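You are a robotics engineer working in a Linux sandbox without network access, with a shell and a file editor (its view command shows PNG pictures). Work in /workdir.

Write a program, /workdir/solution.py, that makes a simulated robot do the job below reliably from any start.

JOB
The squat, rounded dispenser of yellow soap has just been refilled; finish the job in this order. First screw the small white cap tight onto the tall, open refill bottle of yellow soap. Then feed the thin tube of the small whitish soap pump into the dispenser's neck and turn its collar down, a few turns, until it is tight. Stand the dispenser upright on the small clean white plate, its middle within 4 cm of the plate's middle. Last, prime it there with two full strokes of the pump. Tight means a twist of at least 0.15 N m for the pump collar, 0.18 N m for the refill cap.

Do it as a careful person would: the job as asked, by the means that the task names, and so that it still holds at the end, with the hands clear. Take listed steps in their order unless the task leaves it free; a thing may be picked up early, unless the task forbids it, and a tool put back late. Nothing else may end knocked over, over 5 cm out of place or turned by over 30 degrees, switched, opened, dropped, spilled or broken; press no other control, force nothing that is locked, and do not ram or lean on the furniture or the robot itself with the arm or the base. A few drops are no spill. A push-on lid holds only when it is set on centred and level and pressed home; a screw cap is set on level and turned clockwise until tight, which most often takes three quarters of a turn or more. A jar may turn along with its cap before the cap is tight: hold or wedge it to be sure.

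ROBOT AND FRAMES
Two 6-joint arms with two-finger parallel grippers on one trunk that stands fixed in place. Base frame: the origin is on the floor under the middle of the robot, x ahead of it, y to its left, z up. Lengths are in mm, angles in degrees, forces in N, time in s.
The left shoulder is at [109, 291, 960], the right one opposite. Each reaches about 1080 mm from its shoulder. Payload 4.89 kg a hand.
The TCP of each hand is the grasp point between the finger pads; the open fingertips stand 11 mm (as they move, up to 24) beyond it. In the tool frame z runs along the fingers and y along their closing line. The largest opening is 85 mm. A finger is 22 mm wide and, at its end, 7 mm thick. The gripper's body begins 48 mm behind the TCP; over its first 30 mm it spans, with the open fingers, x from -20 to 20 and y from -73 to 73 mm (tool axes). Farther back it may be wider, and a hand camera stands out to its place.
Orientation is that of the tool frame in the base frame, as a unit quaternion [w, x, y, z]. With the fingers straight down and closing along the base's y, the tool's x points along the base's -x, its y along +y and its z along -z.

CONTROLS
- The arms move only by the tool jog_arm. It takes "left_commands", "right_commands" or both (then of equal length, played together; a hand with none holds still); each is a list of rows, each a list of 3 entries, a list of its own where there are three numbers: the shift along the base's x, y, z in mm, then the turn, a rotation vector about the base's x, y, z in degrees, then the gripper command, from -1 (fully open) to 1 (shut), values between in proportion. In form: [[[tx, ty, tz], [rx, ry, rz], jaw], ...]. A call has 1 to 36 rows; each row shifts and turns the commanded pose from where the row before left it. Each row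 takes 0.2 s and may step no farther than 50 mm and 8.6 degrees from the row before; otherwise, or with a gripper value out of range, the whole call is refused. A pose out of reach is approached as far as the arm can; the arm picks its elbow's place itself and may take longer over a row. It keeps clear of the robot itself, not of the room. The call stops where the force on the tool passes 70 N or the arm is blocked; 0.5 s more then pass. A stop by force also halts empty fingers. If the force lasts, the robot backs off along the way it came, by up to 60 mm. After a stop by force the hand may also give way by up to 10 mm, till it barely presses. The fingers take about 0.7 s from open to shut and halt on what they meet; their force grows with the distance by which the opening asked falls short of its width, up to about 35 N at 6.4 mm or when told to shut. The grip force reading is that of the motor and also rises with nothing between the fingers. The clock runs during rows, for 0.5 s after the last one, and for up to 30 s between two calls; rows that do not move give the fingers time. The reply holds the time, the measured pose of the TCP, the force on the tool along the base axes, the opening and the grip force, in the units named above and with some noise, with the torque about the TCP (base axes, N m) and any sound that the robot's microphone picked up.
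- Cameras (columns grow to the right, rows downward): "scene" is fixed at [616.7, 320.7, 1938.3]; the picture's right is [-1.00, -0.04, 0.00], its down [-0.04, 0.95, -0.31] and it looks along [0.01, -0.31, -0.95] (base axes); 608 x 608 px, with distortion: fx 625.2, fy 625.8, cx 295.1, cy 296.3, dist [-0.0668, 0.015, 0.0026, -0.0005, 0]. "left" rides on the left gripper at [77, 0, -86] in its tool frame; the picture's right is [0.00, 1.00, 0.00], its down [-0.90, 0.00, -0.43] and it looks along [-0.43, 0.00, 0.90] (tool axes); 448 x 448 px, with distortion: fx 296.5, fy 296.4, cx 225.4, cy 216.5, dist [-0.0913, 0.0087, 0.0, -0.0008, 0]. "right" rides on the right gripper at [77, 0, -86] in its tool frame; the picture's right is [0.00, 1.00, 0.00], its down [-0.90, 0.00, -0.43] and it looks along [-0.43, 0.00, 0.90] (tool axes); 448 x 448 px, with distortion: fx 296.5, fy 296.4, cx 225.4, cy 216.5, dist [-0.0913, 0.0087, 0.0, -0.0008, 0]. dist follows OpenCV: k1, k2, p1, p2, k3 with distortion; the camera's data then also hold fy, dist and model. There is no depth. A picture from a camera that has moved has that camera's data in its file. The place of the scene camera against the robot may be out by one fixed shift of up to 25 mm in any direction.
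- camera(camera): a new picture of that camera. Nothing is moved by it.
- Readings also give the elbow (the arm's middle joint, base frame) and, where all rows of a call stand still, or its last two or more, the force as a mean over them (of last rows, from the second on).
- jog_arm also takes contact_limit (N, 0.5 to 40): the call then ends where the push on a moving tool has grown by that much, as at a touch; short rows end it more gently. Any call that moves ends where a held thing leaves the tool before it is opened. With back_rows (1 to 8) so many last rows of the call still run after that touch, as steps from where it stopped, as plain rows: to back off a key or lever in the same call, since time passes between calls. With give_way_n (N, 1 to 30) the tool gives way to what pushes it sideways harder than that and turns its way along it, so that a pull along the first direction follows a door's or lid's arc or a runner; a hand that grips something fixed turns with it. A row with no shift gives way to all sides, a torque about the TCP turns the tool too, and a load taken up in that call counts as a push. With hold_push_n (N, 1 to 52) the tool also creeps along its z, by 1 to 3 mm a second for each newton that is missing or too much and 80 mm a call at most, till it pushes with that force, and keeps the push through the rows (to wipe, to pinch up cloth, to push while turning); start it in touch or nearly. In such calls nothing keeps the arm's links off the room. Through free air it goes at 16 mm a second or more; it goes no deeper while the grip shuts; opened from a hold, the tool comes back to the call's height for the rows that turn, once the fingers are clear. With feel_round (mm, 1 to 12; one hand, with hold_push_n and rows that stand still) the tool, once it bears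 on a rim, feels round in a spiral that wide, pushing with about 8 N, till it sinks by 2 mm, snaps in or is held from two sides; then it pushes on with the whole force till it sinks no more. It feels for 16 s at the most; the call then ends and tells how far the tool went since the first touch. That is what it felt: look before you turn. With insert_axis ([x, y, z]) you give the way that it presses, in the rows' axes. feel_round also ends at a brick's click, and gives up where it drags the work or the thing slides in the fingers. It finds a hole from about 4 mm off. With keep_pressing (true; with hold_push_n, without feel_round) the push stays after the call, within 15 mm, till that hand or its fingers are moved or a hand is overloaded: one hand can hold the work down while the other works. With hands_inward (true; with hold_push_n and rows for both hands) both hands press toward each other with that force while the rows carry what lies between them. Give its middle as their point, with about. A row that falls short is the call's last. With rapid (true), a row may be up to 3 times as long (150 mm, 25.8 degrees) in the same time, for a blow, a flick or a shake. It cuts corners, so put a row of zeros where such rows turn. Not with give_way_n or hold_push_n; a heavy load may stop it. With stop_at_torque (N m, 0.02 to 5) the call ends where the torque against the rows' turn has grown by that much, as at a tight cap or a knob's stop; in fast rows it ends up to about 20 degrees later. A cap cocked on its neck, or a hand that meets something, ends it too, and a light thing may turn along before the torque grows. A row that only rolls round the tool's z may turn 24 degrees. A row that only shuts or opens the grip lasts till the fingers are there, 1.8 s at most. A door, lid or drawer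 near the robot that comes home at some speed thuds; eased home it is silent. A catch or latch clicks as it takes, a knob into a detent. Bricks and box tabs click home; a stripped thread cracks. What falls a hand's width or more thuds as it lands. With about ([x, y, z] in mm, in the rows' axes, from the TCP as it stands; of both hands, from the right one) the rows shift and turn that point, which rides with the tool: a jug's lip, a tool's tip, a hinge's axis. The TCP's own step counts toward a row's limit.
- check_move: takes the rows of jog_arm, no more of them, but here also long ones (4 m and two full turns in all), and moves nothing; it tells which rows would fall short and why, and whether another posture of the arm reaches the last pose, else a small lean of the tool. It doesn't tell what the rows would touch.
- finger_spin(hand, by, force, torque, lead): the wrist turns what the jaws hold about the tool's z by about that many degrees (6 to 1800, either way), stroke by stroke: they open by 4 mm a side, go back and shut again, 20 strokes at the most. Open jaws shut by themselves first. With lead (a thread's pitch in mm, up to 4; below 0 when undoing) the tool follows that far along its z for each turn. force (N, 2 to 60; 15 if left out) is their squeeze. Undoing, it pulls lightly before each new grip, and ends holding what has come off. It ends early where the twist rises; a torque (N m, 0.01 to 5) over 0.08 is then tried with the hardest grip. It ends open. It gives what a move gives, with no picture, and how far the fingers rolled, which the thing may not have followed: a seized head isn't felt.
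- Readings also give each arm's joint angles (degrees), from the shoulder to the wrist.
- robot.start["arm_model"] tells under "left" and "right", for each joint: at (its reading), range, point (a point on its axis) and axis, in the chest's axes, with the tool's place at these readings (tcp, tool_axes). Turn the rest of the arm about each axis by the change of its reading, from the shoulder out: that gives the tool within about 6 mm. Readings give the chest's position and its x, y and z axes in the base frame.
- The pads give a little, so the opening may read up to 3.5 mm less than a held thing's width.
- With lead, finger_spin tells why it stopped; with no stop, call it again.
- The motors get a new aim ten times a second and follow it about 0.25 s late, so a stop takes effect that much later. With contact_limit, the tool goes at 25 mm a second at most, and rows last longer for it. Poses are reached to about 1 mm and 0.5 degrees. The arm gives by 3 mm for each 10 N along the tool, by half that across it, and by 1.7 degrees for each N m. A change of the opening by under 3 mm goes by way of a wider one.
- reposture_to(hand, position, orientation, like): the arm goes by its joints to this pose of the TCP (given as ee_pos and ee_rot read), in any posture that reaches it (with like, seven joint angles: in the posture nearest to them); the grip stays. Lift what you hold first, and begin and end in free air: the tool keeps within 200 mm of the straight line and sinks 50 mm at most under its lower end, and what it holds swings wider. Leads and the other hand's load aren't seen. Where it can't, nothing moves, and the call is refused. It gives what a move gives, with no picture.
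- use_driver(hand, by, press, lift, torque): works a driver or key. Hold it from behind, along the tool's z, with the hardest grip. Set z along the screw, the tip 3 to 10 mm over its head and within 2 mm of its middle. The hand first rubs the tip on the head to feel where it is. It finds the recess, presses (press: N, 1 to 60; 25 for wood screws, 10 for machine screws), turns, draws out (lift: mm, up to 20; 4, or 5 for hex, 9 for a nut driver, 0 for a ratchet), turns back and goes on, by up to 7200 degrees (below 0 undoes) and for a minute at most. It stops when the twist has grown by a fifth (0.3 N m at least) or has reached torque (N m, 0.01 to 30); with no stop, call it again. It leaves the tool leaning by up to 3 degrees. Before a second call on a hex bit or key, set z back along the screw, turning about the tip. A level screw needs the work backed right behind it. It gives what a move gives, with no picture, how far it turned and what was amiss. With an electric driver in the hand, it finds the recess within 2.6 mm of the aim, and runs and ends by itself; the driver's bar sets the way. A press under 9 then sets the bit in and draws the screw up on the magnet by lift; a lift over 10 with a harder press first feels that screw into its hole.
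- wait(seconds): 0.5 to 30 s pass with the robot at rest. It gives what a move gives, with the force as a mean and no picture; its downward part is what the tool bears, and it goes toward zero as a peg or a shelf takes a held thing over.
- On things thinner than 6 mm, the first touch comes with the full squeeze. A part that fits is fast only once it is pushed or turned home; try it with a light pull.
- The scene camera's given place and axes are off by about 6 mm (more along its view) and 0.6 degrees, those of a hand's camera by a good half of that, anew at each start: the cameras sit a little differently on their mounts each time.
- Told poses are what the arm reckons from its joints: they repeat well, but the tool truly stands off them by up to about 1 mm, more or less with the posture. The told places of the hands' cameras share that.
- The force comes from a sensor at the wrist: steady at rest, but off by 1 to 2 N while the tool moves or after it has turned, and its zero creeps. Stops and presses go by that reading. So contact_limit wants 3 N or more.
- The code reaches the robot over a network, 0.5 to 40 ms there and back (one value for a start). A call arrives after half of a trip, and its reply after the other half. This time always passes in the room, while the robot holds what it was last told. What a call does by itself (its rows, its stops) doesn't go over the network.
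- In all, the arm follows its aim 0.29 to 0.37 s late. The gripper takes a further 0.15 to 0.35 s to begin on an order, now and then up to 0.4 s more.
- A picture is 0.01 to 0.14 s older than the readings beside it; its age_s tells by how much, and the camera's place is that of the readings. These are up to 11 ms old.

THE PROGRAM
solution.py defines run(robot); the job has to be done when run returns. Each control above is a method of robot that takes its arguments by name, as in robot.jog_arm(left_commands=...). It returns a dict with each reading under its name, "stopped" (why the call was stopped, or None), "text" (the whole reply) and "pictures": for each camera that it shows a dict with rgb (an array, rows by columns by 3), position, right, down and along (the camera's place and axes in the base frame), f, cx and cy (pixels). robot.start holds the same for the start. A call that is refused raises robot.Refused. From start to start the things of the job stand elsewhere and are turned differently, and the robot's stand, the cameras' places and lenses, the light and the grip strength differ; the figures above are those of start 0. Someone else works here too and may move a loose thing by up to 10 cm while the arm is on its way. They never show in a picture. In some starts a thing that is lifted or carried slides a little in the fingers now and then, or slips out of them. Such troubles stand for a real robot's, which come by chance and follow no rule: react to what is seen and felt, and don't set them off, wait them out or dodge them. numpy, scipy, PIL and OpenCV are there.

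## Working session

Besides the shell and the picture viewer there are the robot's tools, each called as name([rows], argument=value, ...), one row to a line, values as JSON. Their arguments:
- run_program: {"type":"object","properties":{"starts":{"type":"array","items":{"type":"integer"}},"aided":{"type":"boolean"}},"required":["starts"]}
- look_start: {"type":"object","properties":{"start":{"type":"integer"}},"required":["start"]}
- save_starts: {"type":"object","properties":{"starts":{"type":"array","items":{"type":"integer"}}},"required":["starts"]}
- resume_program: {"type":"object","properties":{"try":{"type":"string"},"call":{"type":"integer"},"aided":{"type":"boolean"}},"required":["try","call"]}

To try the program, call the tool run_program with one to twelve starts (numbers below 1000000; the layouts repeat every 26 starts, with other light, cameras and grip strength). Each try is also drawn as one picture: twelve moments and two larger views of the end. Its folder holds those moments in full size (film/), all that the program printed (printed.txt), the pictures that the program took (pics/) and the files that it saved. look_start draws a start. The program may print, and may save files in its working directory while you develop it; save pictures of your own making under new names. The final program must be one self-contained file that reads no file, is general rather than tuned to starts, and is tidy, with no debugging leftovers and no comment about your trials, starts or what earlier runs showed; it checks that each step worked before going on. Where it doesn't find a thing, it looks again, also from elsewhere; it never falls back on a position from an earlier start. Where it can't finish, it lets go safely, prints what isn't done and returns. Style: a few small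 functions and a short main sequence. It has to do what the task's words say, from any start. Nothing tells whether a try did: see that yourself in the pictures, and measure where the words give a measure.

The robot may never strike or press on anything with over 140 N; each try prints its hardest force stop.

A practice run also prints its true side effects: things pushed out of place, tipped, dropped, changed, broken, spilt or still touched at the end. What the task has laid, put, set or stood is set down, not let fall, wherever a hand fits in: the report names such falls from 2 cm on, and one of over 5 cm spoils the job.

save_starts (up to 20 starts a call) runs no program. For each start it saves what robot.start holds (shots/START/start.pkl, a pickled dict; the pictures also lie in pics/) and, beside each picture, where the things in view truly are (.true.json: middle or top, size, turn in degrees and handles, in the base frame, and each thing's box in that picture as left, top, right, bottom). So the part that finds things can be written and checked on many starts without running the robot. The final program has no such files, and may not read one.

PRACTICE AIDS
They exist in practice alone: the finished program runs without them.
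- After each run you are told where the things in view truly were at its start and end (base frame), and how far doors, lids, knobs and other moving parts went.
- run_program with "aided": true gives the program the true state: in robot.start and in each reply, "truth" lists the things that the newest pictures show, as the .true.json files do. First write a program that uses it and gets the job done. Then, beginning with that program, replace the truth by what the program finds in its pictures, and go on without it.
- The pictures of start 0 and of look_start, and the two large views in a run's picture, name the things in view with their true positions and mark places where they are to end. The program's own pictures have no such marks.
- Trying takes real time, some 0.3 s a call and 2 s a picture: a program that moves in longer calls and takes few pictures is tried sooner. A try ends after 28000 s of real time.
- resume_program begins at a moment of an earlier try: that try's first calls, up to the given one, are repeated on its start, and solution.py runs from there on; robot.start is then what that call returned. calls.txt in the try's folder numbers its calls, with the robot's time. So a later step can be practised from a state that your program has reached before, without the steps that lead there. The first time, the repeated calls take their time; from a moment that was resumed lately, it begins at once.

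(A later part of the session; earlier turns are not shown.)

```bash
cd /workdir && ls && wc -l src/*.py && cat mk.sh && cat src/a_geom.py src/b_vision.py
```

```text
dev
mk.sh
pics
runs
shots
solution.py
src
start0
tr.sh
v
  150 src/a_geom.py
  271 src/b_vision.py
  129 src/c_arm.py
  176 src/d_plan.py
  376 src/e_steps.py
 1102 total
#!/bin/bash
cd /workdir; cat src/[a-e]_*.py > dev/vis.py
if [ "$1" = final ]; then cp dev/vis.py solution.py; else cat dev/vis.py dev/hook.py $1 > solution.py; fi
python3 -c "import solution"
"""Cap the refill bottle, fit the pump to the soap dispenser, stand it on the plate and prime it.

Lengths are in mm, angles in degrees. Poses are 4 x 4 matrices, in the base frame unless said
otherwise. Room is reckoned with spheres, as rows of x, y, z and radius.
"""
from contextlib import suppress
from copy import copy
from dataclasses import dataclass
from functools import cached_property, lru_cache
from itertools import combinations, product

import cv2
import numpy as np
from numpy.linalg import inv, norm
from scipy.optimize import least_squares
from scipy.spatial.distance import cdist
from scipy.spatial.transform import Rotation

COUNTER = 900.0
PITCH = 3.0  # of both threads
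HANDS = ("left", "right")
X, Y, Z = np.eye(3)


class Trouble(Exception):
    """A step did not work out."""


# ---------------------------------------------------------------- geometry

def shift(vector):
    pose = np.eye(4)
    pose[:3, 3] = vector
    return pose


def turn(vector):
    pose = np.eye(4)
    pose[:3, :3] = cv2.Rodrigues(np.radians(np.array(vector, float)))[0]
    return pose


def at(pose):
    return pose[:3, 3]


def apply(pose, points):
    return points @ pose[:3, :3].T + at(pose)


def turn_between(start, end):
    return Rotation.from_matrix(end[:3, :3] @ start[:3, :3].T).as_rotvec(degrees=True)


def turn_about(point, vector):
    return shift(point) @ turn(vector) @ shift(-point)


def bearing(vector):
    return np.degrees(np.arctan2(vector[1], vector[0]))


def wrap(angle):
    return (angle + 180) % 360 - 180


def aim(point, heading, lean=0, short=0):
    """Tool pose `short` before a point, the fingers leaning from straight down toward a heading."""
    return shift(point) @ turn(heading * Z) @ turn((180 - lean) * Y) @ shift(-short * Z)


def standing(pose, height):
    return shift((*at(pose)[:2], height)) @ turn(bearing(pose[:3, 0]) * Z)


def beads(start, end, radius, count):
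    return np.linspace([*start, radius], [*end, radius], count)


def placed(pose, spheres):
    return np.column_stack([apply(pose, spheres[:, :3]), spheres[:, 3]])


def gap(some, others):
    return (cdist(some[:, :3], others[:, :3]) - some[:, 3:] - others[:, 3]).min()


# ---------------------------------------------------------------- the things

def rings(*sections):
    """Points of a convex part with level oval sections, each (z, radius) or (z, half x, half y)."""
    angle = np.linspace(0, 2 * np.pi, 40, endpoint=False)
    return np.vstack([np.outer(np.cos(angle), half[0] * X) + np.outer(np.sin(angle), half[-1] * Y) + z * Z
                      for z, *half in sections])


def rods(radius, *corners):
    """Convex parts of a bent rod."""
    ball = radius * rings((-1, 0), (-0.7, 0.7), (0, 1), (0.7, 0.7), (1, 0))[::4]
    return [np.vstack([ball + start, ball + end]) for start, end in zip(corners, corners[1:])]


@dataclass
class Shape:
    """A thing in its own frame: z is its axis, x its long side or nozzle."""
    colour: str
    parts: list                  # convex parts that show this colour
    spheres: np.ndarray
    widths: tuple = ()           # where it is gripped
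    top: float = 0
    rests: tuple = (np.eye(4),)  # ways to lie on the counter
    round: bool = True


SHAPES = {
    "bottle": Shape("yellow", [rings((0, 31), (6, 33.5), (90, 33.5))],
                    np.vstack([beads(20 * Z, 130 * Z, 35, 7), beads(160 * Z, 176 * Z, 20, 2)]), (65.5,), 186),
    "dispenser": Shape("yellow", [rings((1, 26.5, 15.5), (25, 34.5, 19.5), (50, 40, 23), (71, 44, 24.5))],
                       np.vstack([beads((x / 2, 0, 22), (x, 0, 90), 25, 4) for x in (-21, 21)]
                                 + [beads(80 * Z, 108 * Z, 25, 2)]), (47.5, 24), 128.5, round=False),
    "cap": Shape("white", [rings((0, 16.4), (16.5, 16.4), (17.8, 15.5))], beads(9 * Z, 9 * Z, 18, 1), (32.5,), 18),
    "pump": Shape("white",
                  [rings((1, 13.8), (16, 13.8), (19, 12.4), (23, 8)), rings((23, 5.9), (36, 5.9)),
                   rings((36, 5.9), (40, 11.2), (44, 11.2)), rings((-20, 5.5), (0, 5.5)),
                   *rods(3, (10, 0, 39.5), (26, 0, 38.5), (37, 0, 34.5)),
                   *rods(2, (0, 0, -20), (0, 0, -62), (1.7, 3.5, -107))],
                  np.vstack([beads(8 * Z, 34 * Z, 16, 3), beads(-105 * Z, -15 * Z, 7, 8),
                             beads((20, 0, 39), (33, 0, 36), 6, 2)]), (28,), 44,
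                  tuple(shift(14 * Z) @ turn(-90 * Y) @ turn(roll * Z) for roll in (-107, 107)), round=False),
    "plate": Shape("white", [rings((19, 100))],
                   np.insert(rings((5, 86), (-3, 65))[::2], 3, 16, axis=1)),
    "funnel": Shape("blue", [rings((0, 57), (8, 57), (75, 9)), rings((75, 9), (125, 5))],
                    np.array([[0, 0, 0, 62], [0, 0, 45, 32], [0, 0, 85, 16], [0, 0, 115, 14]], float)),
}


@dataclass
class Closure:
    """What is screwed onto a vessel."""
    part: str
    mouth: float  # the radius of the vessel's opening
    depth: float  # how far it sinks over the neck before the thread takes it
    hover: tuple  # from there to where its lowest tip is clear over the neck
    leans: tuple  # of the fingers that pick it up


CLOSURES = {"bottle": Closure("cap", 12.3, 11.7, (0, 0, 32), (0, 15, 28, 40)),
            "dispenser": Closure("pump", 10, 7, (-1.7, -3.5, 132), (25,))}


# ---------------------------------------------------------------- vision

class View:
    """A picture with its camera's pose; `fix` corrects the told pose, `cover` hides a part of it."""

    def __init__(self, picture, fix=np.eye(4), cover=()):
        self.picture, self.cover = picture, cover
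        told = shift(picture["position"])
        told[:3, :3] = np.column_stack([picture[axis] for axis in ("right", "down", "along")])
        self.pose = told @ fix
        self.lens = np.array([[picture["f"], 0, picture["cx"]],
                              [0, picture.get("fy", picture["f"]), picture["cy"]], Z])
        self.distortion = np.array(picture.get("dist", np.zeros(5)), float)

    def pixels(self, points):
        local = (points - at(self.pose)) @ self.pose[:3, :3]
        x, y = np.clip(local[..., :2] / np.maximum(local[..., 2:], 1), -1.3, 1.3).T
        k1, k2, p1, p2, k3 = self.distortion
        square = x * x + y * y
        gain = 1 + square * (k1 + square * (k2 + square * k3)) + 2 * (p1 * y + p2 * x)
        bent = np.array([x * gain + p2 * square, y * gain + p1 * square]).T
        return bent * self.lens.diagonal()[:2] + self.lens[:2, 2]

    def on_level(self, pixels, height):
        pixels = np.array(pixels, float).reshape(-1, 1, 2)
        flat = cv2.undistortPoints(pixels, self.lens, self.distortion) if len(pixels) else pixels
        rays = np.insert(flat[:, 0], 2, 1, axis=1) @ self.pose[:3, :3].T
        return at(self.pose) + rays * (height - self.pose[2, 3]) / np.minimum(rays[:, 2:], -1e-3)

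    @cached_property
    def layers(self):
        """How white, yellow and blue each pixel is, and whether the sight there is clear."""
        rgb = cv2.GaussianBlur(np.array(self.picture["rgb"], np.float32), (0, 0), 0.7) + 1
        grey = rgb.mean(axis=2)
        plain = (grey > np.percentile(grey, 30)) & (grey <= np.percentile(grey, 90))
        red, green, blue = np.moveaxis(rgb / np.median(rgb[plain] / grey[plain, None], axis=0), 2, 0)
        clear = np.ones_like(grey)
        for *centre, radius in self.cover:
            if (centre - at(self.pose)) @ self.pose[:3, 2] > radius:
                rim = self.pixels(rods(radius + 3, centre, centre)[0])
                cv2.fillConvexPoly(clear, cv2.convexHull(rim.astype(np.int32)), 0)
        yellow = (np.minimum(red, green) - blue) / (np.maximum(red, green) + 40)
        return {"white": np.minimum(green, blue) / 255, "yellow": np.clip(yellow * 3, 0, 0.8), "tint": yellow,
                "blue": np.clip((blue - red) / (blue + 40) * 2.5, 0, 1.5), "light": (red + green) / 510, "clear": clear}

    def read(self, layer, pixels):
        pixels = pixels.astype(np.float32)
        return cv2.remap(self.layers[layer], pixels[..., 0], pixels[..., 1], cv2.INTER_LINEAR)


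def outline(view, shape, pose):
    """Points of a shape that lie on its outline in the picture, and the outward normals there."""
    hulls, points, normals, owners = [], [], [], []
    for owner, part in enumerate(shape.parts):
        flat = view.pixels(apply(pose, part)).astype(np.float32)
        loop = cv2.convexHull(flat, returnPoints=False)[:, 0]
        hulls.append(flat[loop])
        loop = np.append(loop, loop[0])
        sides = np.diff(flat[loop], axis=0) + 1e-6
        way = np.append(0, np.cumsum(norm(sides, axis=1)))
        stops = np.arange(0, way[-1], max(2, way[-1] / 150))
        side = np.searchsorted(way, stops, "right").clip(1, len(sides)) - 1
        points += list(np.transpose([np.interp(stops, way, column) for column in part[loop].T]))
        normals += list(sides[side, ::-1] * (1, -1) / norm(sides[side], axis=1, keepdims=True))
        owners += [owner] * len(stops)
    points, normals = np.array(points), np.array(normals)
    outer = [all(cv2.pointPolygonTest(hull, pixel, True) < -1.5 for index, hull in enumerate(hulls) if index != owner)
             for pixel, owner in zip(view.pixels(apply(pose, points)), owners)]
    return points[outer], normals[outer]


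def edges(view, shape, pose, reach):
    """For the outline points in clear sight: point, normal, best edge within reach and its strength."""
    points, normals = outline(view, shape, pose)
    if not len(points):
        return points, normals, normals, np.zeros(0)
    pixels = view.pixels(apply(pose, points))
    steps = np.arange(-reach - 1, reach + 1.1, 0.5)
    lines = pixels[:, None] + normals[:, None] * steps[:, None]
    light, colour, clear = view.read("light", lines), view.read(shape.colour, lines), view.read("clear", lines) > 0.99
    drops = sum(np.maximum(values[:, :-4] - values[:, 4:], 0) for values in (light, colour / 3))
    drops *= clear[:, :-4] & clear[:, 4:]
    steps = steps[2:-2]
    best = np.argmax(drops / (light[:, 4:] + 0.4) * (1 - 0.5 * (steps / reach) ** 2), axis=1)
    weights = drops ** 2 * (abs(steps - steps[best, None]) <= 1.5) + 1e-12
    offsets = weights @ steps / weights.sum(axis=1)
    seen = clear[:, clear.shape[1] // 2]
    found = pixels + normals * offsets[:, None]
    seen &= seen.mean() > 0.45
    return points[seen], normals[seen], found[seen], drops[np.arange(len(best)), best][seen]


def fit(view, shape, pose, freedom):
    """Pull a pose onto the picture's edges. Gives it with the share of its outline that lies on one.

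    Each row of `freedom` is a likely shift and turn, in the base axes.
    """
    def moved(amounts):
        change = amounts @ freedom
        return shift(change[:3]) @ turn_about(at(pose), change[3:]) @ pose

    def misses(amounts):
        return ((view.pixels(apply(moved(amounts), points)) - found) * normals).sum(axis=1)

    amounts = np.zeros(len(freedom))
    for reach in (12, 8, 5, 3, 3):
        points, normals, found, strength = edges(view, shape, moved(amounts), reach)
        if len(points) < 12:
            return pose, 0.0
        weights = np.minimum(strength / 0.08, 1)
        amounts = least_squares(lambda trial: np.append(misses(trial) * weights, trial), amounts,
                                loss="cauchy", f_scale=reach / 4, max_nfev=12).x
    tolerance = 0.8 + 0.02 * min(cv2.minAreaRect(found.astype(np.float32))[1])
    return moved(amounts), np.mean((abs(misses(amounts)) < tolerance) & (strength > 0.04))


def guesses(view, shape):
    """Resting poses whose outline is about that of a patch of the shape's colour, the likeliest first."""
    compass = rings((0, 1))[::2, :2].T
    points = np.vstack(shape.parts)[::3]
    ranked = []
    for level, rest in product((0.24, 0.3, 0.38, 0.48, 0.6, 0.75), shape.rests):
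        patches = (view.layers[shape.colour] * view.layers["clear"] > level).astype(np.uint8)
        middle = apply(rest, (points.min(axis=0) + points.max(axis=0)) / 2)
        yaws = [0] if shape.round and abs(rest[2, 2]) > 0.9 else range(0, 360, 10)
        for patch in cv2.findContours(patches, cv2.RETR_LIST, cv2.CHAIN_APPROX_NONE)[0]:
            if len(patch) < 25:
                continue
            extent = (patch[:, 0] @ compass).max(axis=0)
            spot = view.on_level(compass @ extent / 10, COUNTER + middle[2])[0]
            size = np.ptp(points, axis=0).max() * view.lens[0, 0] / norm(spot - at(view.pose))
            if not (440 < spot[0] < 1100 and abs(spot[1]) < 700 and 0.4 < np.ptp(patch, axis=0).max() / size < 1.8):
                continue
            for yaw in yaws:
                pose = shift(spot) @ turn(yaw * Z) @ shift(-middle) @ rest
                own = (view.pixels(apply(pose, points)) @ compass).max(axis=0)
                miss = abs(extent - own - compass @ (extent - own) @ compass / 10).mean() / size
                if miss < 0.13:
                    ranked.append((miss, shift(spot - view.on_level(compass @ own / 10, spot[2])[0]) @ pose))
    return [pose for _, pose in sorted(ranked, key=lambda entry: entry[0])]


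def on_counter(shape, pose):
    """The freedom of a thing that rests on the counter."""
    upright = shape.round and abs(pose[2, 2]) > 0.9
    return np.diag([20.0, 20, 0, 0, 0, 20])[[0, 1] if upright else [0, 1, 5]]


def differ(name, pose, other, tolerance):
    """Whether two poses of a thing put any of its bulk this far apart."""
    some, others = (placed(each, SHAPES[name].spheres)[:, :3] for each in (pose, other))
    return cdist(some, others).min(axis=1).max() > tolerance


def best_fit(view, name, poses):
    shape, tried = SHAPES[name], []
    for pose in poses:
        if len(tried) < 8 and all(differ(name, pose, other, 7) for other in tried):
            tried.append(pose)
    fits = [fit(view, shape, pose, on_counter(shape, pose)) for pose in tried]
    return max(fits, key=lambda entry: entry[1], default=(None, 0))


def find(view, name, known):
    """The pose of a thing that rests on the counter, or None. `known` has the last poses of all things."""
    shape, last = SHAPES[name], [known[name]] if name in known else []
    pose, quality = best_fit(view, name, last)
    if quality < 0.85:
        pose, quality = best_fit(view, name, last + guesses(view, shape))
    if quality < (0.7 if shape.colour == "white" else 0.45):
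        return None
    for rival, place in known.items():
        if rival not in (name, "plate") and gap(placed(pose, shape.spheres), placed(place, SHAPES[rival].spheres)) < -10:
            if best_fit(view, rival, [place])[1] > quality - 0.1:
                return None
    if last and name == "dispenser" and pose[:3, 0] @ last[0][:3, 0] < 0:
        return pose @ turn(180 * Z)
    return pose


def find_mouth(view, vessel, pose):
    """A vessel's pose as told by its open mouth, a disc of deeper yellow; None if that does not show."""
    steps = np.arange(-10, 10, 0.25)
    offsets = np.array(list(product(steps, steps, [0])))
    inner, outer = (view.read("tint", view.pixels(at(pose) + offsets[:, None] + rings((SHAPES[vessel].top - 7, radius))))
                    for radius in CLOSURES[vessel].mouth + np.array([-0.7, 0.7]))
    scores = np.tanh((inner - outer) / 0.04).mean(axis=1)
    return shift(offsets[scores.argmax()]) @ pose if scores.max() > 0.65 else None


def tube_shows(view, pose, aside):
    """Whether the end of the pump's tube stands out against its backdrop, where this pose puts it."""
    tube = apply(pose, np.linspace((1.2, 2.3, -92), (1.6, 3.3, -104), 8))
    left, middle, right = view.read("light", view.pixels(np.array([tube + side * aside for side in (-4, 0, 4)])))
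    return np.median(middle / (np.maximum(left, right) + 0.01)) > 1.1


def fit_in_hand(view, name, tool, hold):
    """The pose in the tool frame of a held cap or pump, which may have slid along the pads; None if unclear."""
    shape, last = SHAPES[name], tool @ hold
    across, closing, along = tool[:3, :3].T
    freedom = np.array([[*3 * across, 0, 0, 0], [*3 * along, 0, 0, 0], [*0.5 * closing, 0, 0, 0],
                        [0, 0, 0, *closing], [0, 0, 0, *last[:3, 2]]])[:4 if shape.round else 5]
    for tilt in (0, -4, 4, -8, 8):
        pose, quality = fit(view, shape, turn_about(apply(last, shape.top * Z), tilt * closing) @ last, freedom)
        if quality > 0.7 and (name == "cap" or tube_shows(view, pose, closing)):
            return inv(tool) @ pose
    return None


def has_slid(before, now, name, tool, hold):
    """Whether a held vessel's soap shows elsewhere in the hand camera's picture than it did before."""
    region = np.zeros(now.layers["tint"].shape, np.uint8)
    points = apply(tool @ hold, np.vstack(SHAPES[name].parts) * (0.8, 0.8, 1.3) - 12 * Z)
    cv2.fillConvexPoly(region, cv2.convexHull(now.pixels(points).astype(np.int32)), 1)
    some, others = (view.layers["yellow"][region > 0] > 0.55 for view in (before, now))
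    return (some != others).sum() / (some.sum() + 1)


def grain_map(view, ground):
    """The counter's fine grain at a grid of points, and where nothing else is near."""
    pixels = view.pixels(ground)
    shade = np.log(view.read("light", pixels) + 0.04)
    grain = cv2.GaussianBlur(shade, (0, 0), 1) - cv2.GaussianBlur(shade, (0, 0), 5)
    bare = (view.read("clear", pixels) > 0.99) & (abs(grain) < 0.3)
    return grain, cv2.erode(bare.astype(np.uint8), np.ones((37, 37)))


def grain_matches(one, two, centre):
    """The pixels at which two views show the same spots of the counter."""
    steps, slack, pairs = np.arange(-320.0, 320), 52, []
    ground = np.dstack([*np.meshgrid(centre[0] + steps, centre[1] + steps), np.full((640, 640), COUNTER)])
    (grain, bare), (other_grain, other_bare) = grain_map(one, ground), grain_map(two, ground)
    for row, column in product(range(70, 571, 25), repeat=2):
        if bare[row, column] and other_bare[row, column]:
            scores = cv2.matchTemplate(cv2.getRectSubPix(other_grain, (33 + 2 * slack,) * 2, (column, row)),
                                       cv2.getRectSubPix(grain, (33, 33), (column, row)), cv2.TM_CCOEFF_NORMED)
            _, top, _, (u, v) = cv2.minMaxLoc(scores)
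            if top > 0.65 and 0 < u < 2 * slack and 0 < v < 2 * slack:
                before, after = scores[[v, v - 1], [u - 1, u]], scores[[v, v + 1], [u + 1, u]]
                offset = np.array([u, v]) - slack + (before - after) / (before + after - 2 * top - 1e-9) / 2
                pairs.append([ground[row, column], ground[row, column] + np.append(offset, 0)])
    pairs = np.reshape(pairs, (-1, 2, 3))
    return one.pixels(pairs[:, 0]), two.pixels(pairs[:, 1])


def solve_fix(misses, likely_shift, likely_turn):
    """The correction of a camera's told pose that leaves the least misses, in pixels."""
    def fix(amounts):
        return shift(likely_shift * amounts[:3]) @ turn(likely_turn * amounts[3:])

    def all_misses(amounts):
        return np.append(misses(fix(amounts)), amounts / 2)

    rough = least_squares(all_misses, np.zeros(6), loss="soft_l1").x
    exact = fix(least_squares(all_misses, rough, loss="cauchy", f_scale=0.7).x)
    if (norm(misses(exact), axis=1) < 1).sum() < 40:
        raise Trouble("the cameras' views of the counter do not agree")
    return exact


def mount_fix(views, centre):
    """The correction of a hand camera's told pose that makes its views of the counter agree."""
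    def misses(fix):
        return np.vstack([View(two.picture, fix).pixels(View(one.picture, fix).on_level(first, COUNTER)) - second
                          for one, two, first, second in matches])

    matches = [(one, two, *grain_matches(one, two, centre)) for one, two in combinations(views, 2)]
    return solve_fix(misses, 4, 0.3)
```

```bash
cd /workdir && cat src/c_arm.py src/d_plan.py
```

```text
# ---------------------------------------------------------------- the arms

SHOULDER = np.array([60.0, 420.0, 960.0])  # of the left arm; the right one is its mirror image
JOINT_RANGE = np.array([[-110, -85, 16, -55, 28, -166], [110, 100, 155, 260, 138, 166]])
CAMERA = np.array([77.0, 0.0, -86.0])  # in the tool frame
OPEN = 85.0
ASKED_STOPS = ("force on the tool changed", "torque grew", "it sank")


@lru_cache
def hand_spheres(opening):
    """The fingers and the rest of the hand, in the tool frame."""
    tip, half = np.interp(opening, (0, 30, 48, 66, OPEN), (24, 23, 21, 17, 11)), opening / 2
    finger = np.vstack([beads((x, half + 4, tip - 5), (x, half + 5, tip - 29), 7, 3) for x in (-5, 5)]
                       + [beads((0, half + 11, tip - 38), (0, half + 20, tip - 54), 15, 2), [0, 52, -76, 20]])
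    body = [[0, 12, -72, 26], [0, -12, -72, 26], [83, 0, -96, 20], [52, 0, -114, 20], [-42, 0, -92, 20]]
    return np.vstack([finger, finger * (1, -1, 1, 1)]), np.vstack([body, beads(-118 * Z, -250 * Z, 42, 5)])


def gape(name):
    """How wide the fingers open to take a thing."""
    return min(SHAPES[name].widths[0] + 24, OPEN)


def line(start, end, pace=45):
    """Poses along the straight way from one pose to another, a row apart."""
    way, swing = at(end) - at(start), turn_between(start, end)
    count = int(max(norm(way) / pace, norm(swing) / 8)) + 1
    return [shift(way * part) @ turn_about(at(start), swing * part) @ start for part in np.arange(1, count + 1) / count]


def path(poses, pace=45):
    return [pose for start, end in zip(poses, poses[1:]) for pose in line(start, end, pace)]


class Arm:
    """One arm. `load` names what it holds, `hold` is that thing's pose in the tool frame."""

    def __init__(self, robot, readings, side):
        self.robot, self.readings, self.side = robot, readings, side
        self.mirror = np.array([1, 1 if side == "left" else -1, 1])
        self.rest = aim((370, 450, 1200) * self.mirror, 0)
        self.opening, self.load, self.hold, self.camera_fix = OPEN, None, None, np.eye(4)

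    def read(self, name):
        return np.array(self.readings[f"{self.side}_{name}"], float)

    @property
    def pose(self):
        swing = Rotation.from_quat(np.roll(self.read("ee_rot"), -1)).as_rotvec(degrees=True)
        return shift(self.read("ee_pos")) @ turn(swing)

    def posture(self, pose):
        """The joint angles that give a tool pose, and the spheres of the arm's links then."""
        across, _, along = pose[:3, :3].T * self.mirror
        wrist = at(pose) * self.mirror - 242 * along - SHOULDER
        pan = np.arctan2(wrist[1], wrist[0]) + np.arcsin(134 / max(norm(wrist[:2]), 134))
        out, aside, _ = turn(np.degrees(pan) * Z)[:3, :3].T
        dip = np.arctan2(-along @ out, -along[2])
        link = np.cos(dip) * out - np.sin(dip) * Z
        knee = wrist - 100 * link
        bend = np.arccos(np.clip(((knee @ out) ** 2 + knee[2] ** 2 - 425 ** 2 - 392 ** 2) / (2 * 425 * 392), -1, 1))
        lift = np.arctan2(knee @ out, knee[2]) - np.arctan2(392 * np.sin(bend), 425 + 392 * np.cos(bend))
        roll = np.arctan2(np.cross(link, across) @ along, -link @ across)
        elbow = 425 * (np.sin(lift) * out + np.cos(lift) * Z)
        links = np.vstack([beads(elbow, knee + 127 * aside, 50, 8), beads(knee + 150 * aside, knee, 48, 4),
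                           beads(knee - 20 * link, wrist, 48, 3), beads(-138 * aside, elbow - 138 * aside, 68, 5)])
        links[:, :3] = (links[:, :3] + SHOULDER) * self.mirror
        return np.degrees([pan, lift, bend, lift + bend - dip, np.arccos(-along @ aside), roll]), links

    def spheres(self, pose, opening=None):
        hand = hand_spheres(self.opening if opening is None else opening)
        return np.vstack([placed(pose, np.vstack(hand)), self.posture(pose)[1]])

    def zone(self, pose, opening=None):
        """The spheres that the other arm has to keep out of."""
        return np.vstack([self.spheres(pose, opening), self.posture(pose)[1] + (0, 0, 0, 18)])

    def easy_heading(self, point):
        """The heading of the downward tool at which the wrist is in the middle of its roll."""
        return self.posture(aim(point, 0))[0][0] * self.mirror[1]

    def jog(self, steps, squeeze=False, **options):
        """Play steps of shift and turn. Tells whether a stop that was asked for ended them."""
        jaw = 1.0 if squeeze or self.load else 1 - 2 * self.opening / OPEN
        rows = [[step[:3], step[3:], jaw] for step in np.array(steps, float).tolist()]
        for first in range(0, len(rows), 36):
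            self.readings.update(self.robot.jog_arm(**{f"{self.side}_commands": rows[first:first + 36]}, **options))
            stopped = self.readings["stopped"]
            if self.load and self.read("width") < self.opening - 8:
                raise Trouble(f"the {self.load} has slipped out of the grip")
            if stopped and not any(words in stopped for words in ASKED_STOPS):
                raise Trouble(f"the {self.side} arm: {stopped}")
            if "out of reach" in self.readings["text"]:
                raise Trouble(f"the {self.side} arm fell short")
            if stopped:
                return True
        return False

    def move(self, *waypoints, pace=45, **options):
        poses = [self.pose] + path([self.pose, *waypoints], pace)
        steps = [[*(at(end) - at(start)), *turn_between(start, end)] for start, end in zip(poses, poses[1:])]
        return self.jog(steps + [np.zeros(6)] * 2, **options)

    def lower(self, depth, limit=4):
        """Go down gently until something is touched. Tells whether it was."""
        return self.move(shift(-depth * Z) @ self.pose, pace=2, contact_limit=limit)

    def roll(self, angle, pace=22, **options):
        count = int(abs(angle) / pace) + 1
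        return self.jog([[0, 0, 0, 0, 0, angle / count]] * count, **options)

    def open(self, opening=OPEN):
        self.opening, self.load = opening, None
        self.jog([np.zeros(6)])

    def close(self, name, pose):
        """Grip the thing that is at this pose."""
        self.jog([np.zeros(6)], squeeze=True)
        self.opening, self.load, self.hold = round(float(self.read("width"))), name, inv(self.pose) @ pose
        self.hold[1, 3] = 0
        if min(abs(self.opening - width) for width in SHAPES[name].widths) > 4:
            raise Trouble(f"the fingers did not close on the {name}")

    def release(self, back=80):
        self.open(gape(self.load))
        self.move(self.pose @ shift(-back * Z), pace=15)


# ---------------------------------------------------------------- room to move

AMPLE = 25.0              # more room than this is no better
BACK = shift(-80 * Z)     # from a grip to where the hand looks before it goes in
LOW = 8.0                 # how high a vessel is lifted to be moved over bare counter
NOTHING = np.zeros((0, 4))


class Cell:
    """The robot and what it knows: `things` has the poses of those that stand or lie on the counter."""

    def __init__(self, robot):
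        readings = dict(robot.start)
        self.robot, self.arms = robot, [Arm(robot, readings, side) for side in HANDS]
        self.things, self.mounted = {}, {}  # mounted: the pose of its cap or pump on a vessel
        self.edge, self.clutter, self.scene_fix = 450.0, NOTHING, np.eye(4)
        self.margin, self.strokes, self.homes = 0, 0, {}

    def other(self, arm):
        return self.arms[1 - self.arms.index(arm)]

    def view(self, arm=None):
        camera, fix = (arm.side, arm.camera_fix) if arm else ("scene", self.scene_fix)
        cover = np.vstack([each.spheres(each.pose) for each in self.arms])
        return View(self.robot.camera(camera=camera)["pictures"][camera], fix, cover)

    def bulk(self, name, pose):
        spheres = SHAPES[name].spheres
        if name in self.mounted:
            spheres = np.vstack([spheres, placed(self.mounted[name], SHAPES[CLOSURES[name].part].spheres)])
        return placed(pose, spheres)

    def obstacles(self, *but):
        return np.vstack([self.clutter] + [self.bulk(name, pose) for name, pose in self.things.items() if name not in but])

    def room(self, arm, poses, obstacles, opening=None, load=NOTHING):
        """The least gap around an arm on its way through tool poses; minus infinity where it cannot go."""
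        angles = np.array([arm.posture(pose)[0] for pose in poses])
        if (angles.clip(*JOINT_RANGE + [[self.margin], [-self.margin]]) != angles).any() or (abs(np.diff(angles, axis=0)) > 90).any():
            return -np.inf
        spheres = np.vstack([part for pose in poses for part in (arm.spheres(pose, opening), placed(pose, load))])
        x, _, z, radius = spheres[(spheres[:, 0] > 250) & (spheres[:, 3] >= 20)].T
        cabinet = np.maximum(self.edge + 350 - x, 1390 - z)
        return min(gap(spheres, obstacles) - self.margin, (np.minimum(z - COUNTER + 5, cabinet) - radius).min())


def choose(options, room, purpose, least=8.0):
    """Of (cost, option) pairs, the option that has the most room left after its cost."""
    best, top = None, -np.inf
    for cost, option in sorted(options, key=lambda entry: entry[0]):
        if AMPLE - cost <= top:
            break
        space = min(room(option), AMPLE)
        if space >= least and space - cost > top:
            best, top = option, space - cost
    if best is None:
        raise Trouble(f"there is no room to {purpose}")
    return best


def possible(planner, *arguments):
    """A planner's plan, or None if it finds no room."""
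    with suppress(Trouble):
        return planner(*arguments)
    return None


def travel(cell, arm, goal):
    """Bring the tool to a pose by a short way that is clear of the things and the other arm."""
    other, start = cell.other(arm), arm.pose
    if not other.load and goal is not arm.rest and gap(arm.spheres(goal), other.spheres(other.pose)) < 100:
        travel(cell, other, other.rest)
    obstacles = np.vstack([cell.obstacles(arm.load), other.zone(other.pose)])
    load = cell.bulk(arm.load, arm.hold) if arm.load else NOTHING
    routes, roll = [[start, goal]], (arm.posture(start)[0][5] + arm.posture(goal)[0][5]) / 2 * arm.mirror[1]
    for height in COUNTER + np.array([160, 240, 320, 390]):
        up, over = (shift(max(height - pose[2, 3], 0) * Z) @ pose for pose in (start, goal))
        routes += [[start, up, goal], [start, over, goal], [start, up, over, goal]]
        for point in np.linspace((at(up) + at(over)) / 2, at(arm.rest), 4)[:3]:
            routes.append([start, up, aim(point, arm.easy_heading(point) + roll), over, goal])
    route = choose([(len(path(route)) / 2, route) for route in routes],
                   lambda route: cell.room(arm, path(route)[:-1] or [goal], obstacles, load=load),
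                   f"move the {arm.side} arm", least=min(cell.room(arm, [start], obstacles) - 2, 0))
    arm.move(*route[1:])


def grips(name, pose, leans):
    """Tool poses that grip a thing, each with its cost, which grows along `leans`."""
    for cost, lean in enumerate(leans):
        if name == "cap":
            beyond = (10.5 - 11 * np.sin(np.radians(lean))) / np.cos(np.radians(lean))
            poses = [aim(at(pose) + 14 * Z, heading, lean, 23 - beyond) for heading in range(0, 360, 15)]
        elif name == "pump":
            poses = [aim(apply(pose, 14 * Z), bearing(-pose[:3, 2]), lean, 15) @ turn(roll * Z) for roll in (0, 180)]
        elif name == "bottle":
            poses = [aim(at(pose) + 92 * Z, heading, lean, 5) for heading in range(0, 360, 10)]
        elif lean == "neck":
            poses = [aim(at(pose) + 137 * Z, heading) for heading in range(0, 360, 30)]
        else:
            poses = [pose @ aim((80 - lean / 8) * Z, heading, lean, 12) for heading in (0, 180)]
        yield from ((3 * cost, grip) for grip in poses)


def approach(grip):
    """Tool poses on the way into a grip."""
    return [shift(120 * Z) @ grip @ BACK, grip @ BACK, grip]


def strain(arm, pose):
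    """A small cost for a wrist far from its middle or a stretched arm."""
    _, _, bend, _, sway, roll = arm.posture(pose)[0]
    return (roll / 80) ** 2 + ((sway - 90) / 40) ** 2 + max(40 - bend, 0) / 5


@dataclass
class Plan:
    """Tool poses for closing a vessel: one arm holds it, the other picks its part up and sets it on."""
    holder: Arm
    worker: Arm
    hold: np.ndarray
    pick: np.ndarray = None
    put: np.ndarray = None


def plan_closing(cell, vessel, holder, worker):
    closure, pose = CLOSURES[vessel], cell.things[vessel]
    part, neck = closure.part, at(pose) + (SHAPES[vessel].top - closure.depth) * Z
    around = cell.obstacles(vessel, part)
    turning = [aim(neck + 25 * Z, worker.easy_heading(neck) + roll) for roll in range(-120, 121, 30)]
    choose([(0, turning + [shift((SHAPES[part].top + 15) * Z) @ turning[-1]])], lambda poses: cell.room(worker, poses, around, gape(part)), f"turn the {part}")
    swept = np.vstack([cell.obstacles(vessel)] + [worker.posture(turning[0])[1] + (0, 0, 0, 18)])
    hold = choose([(cost + strain(holder, grip), grip) for cost, grip in grips(vessel, pose, (65, 58))],
                  lambda grip: cell.room(holder, approach(grip), swept, gape(vessel)), f"hold the {vessel}")
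    if vessel in cell.mounted:
        return Plan(holder, worker, hold)
    held = holder.zone(hold, SHAPES[vessel].widths[0])
    beside, around = np.vstack([cell.obstacles(part), held]), np.vstack([around, held])
    pick = choose([(cost + strain(worker, grip), grip) for cost, grip in grips(part, cell.things[part], closure.leans)],
                  lambda grip: cell.room(worker, approach(grip), beside, gape(part)), f"pick the {part} up")
    puts = [shift(neck) @ turn(yaw * Z) @ inv(cell.things[part]) @ pick for yaw in range(0, 360, 10)]
    put = choose([(strain(worker, each), each) for each in puts],
                 lambda each: cell.room(worker, path([each @ shift(-30 * Z), each, shift(closure.hover) @ each]), around,
                                        gape(part)), f"set the {part} on")
    return Plan(holder, worker, hold, pick, put)


def plan_either_way(cell, vessel):
    """A plan for closing a vessel where it stands, rather by the arm that is nearer to its part."""
    part = cell.things.get(CLOSURES[vessel].part, cell.things[vessel])
    near, far = sorted(cell.arms, key=lambda arm: norm(at(arm.rest) - at(part)))
    return possible(plan_closing, cell, vessel, far, near) or plan_closing(cell, vessel, near, far)


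def plan_carry(cell, name, targets, lift):
    """The arm and its tool poses, from grip to release, that bring a vessel to one of the target poses."""
    pose, obstacles, up = cell.things[name], cell.obstacles(name), shift(lift * Z)
    leans = (65, 58) if name == "bottle" or name in cell.mounted else (0, 25, 45, 60, "neck")
    starts = [(cost + strain(arm, grip), arm, grip) for arm in cell.arms for cost, grip in grips(name, pose, leans)
              if cell.room(arm, approach(grip), obstacles, gape(name)) > 8]
    options = []
    for (cost, arm, grip), target, detour in product(starts, targets, (0, 110, -110)):
        end = target @ inv(pose) @ grip
        middle = shift((at(end) - at(grip)) / 2 + detour * turn(bearing(at(end) - at(grip)) * Z)[:3, 1])
        middle = middle @ turn_about(at(grip), turn_between(grip, end) / 2) @ grip
        if detour == 0 or middle[0, 3] > cell.edge + 70:
            cost += strain(arm, end) + norm(turn_between(grip, end)) / 40 + abs(detour) / 30
            options.append((cost, (arm, [grip, up @ grip, up @ middle, up @ end, end])))

    def room(option):
        arm, way = option
        return min(cell.room(arm, [way[0], *path(way), *approach(way[-1])[::-1]], obstacles, gape(name)),
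                   min(gap(cell.bulk(name, each @ inv(way[0]) @ pose), cell.obstacles(name, "plate")) for each in path(way)))

    return choose(options, room, f"carry the {name}")
```

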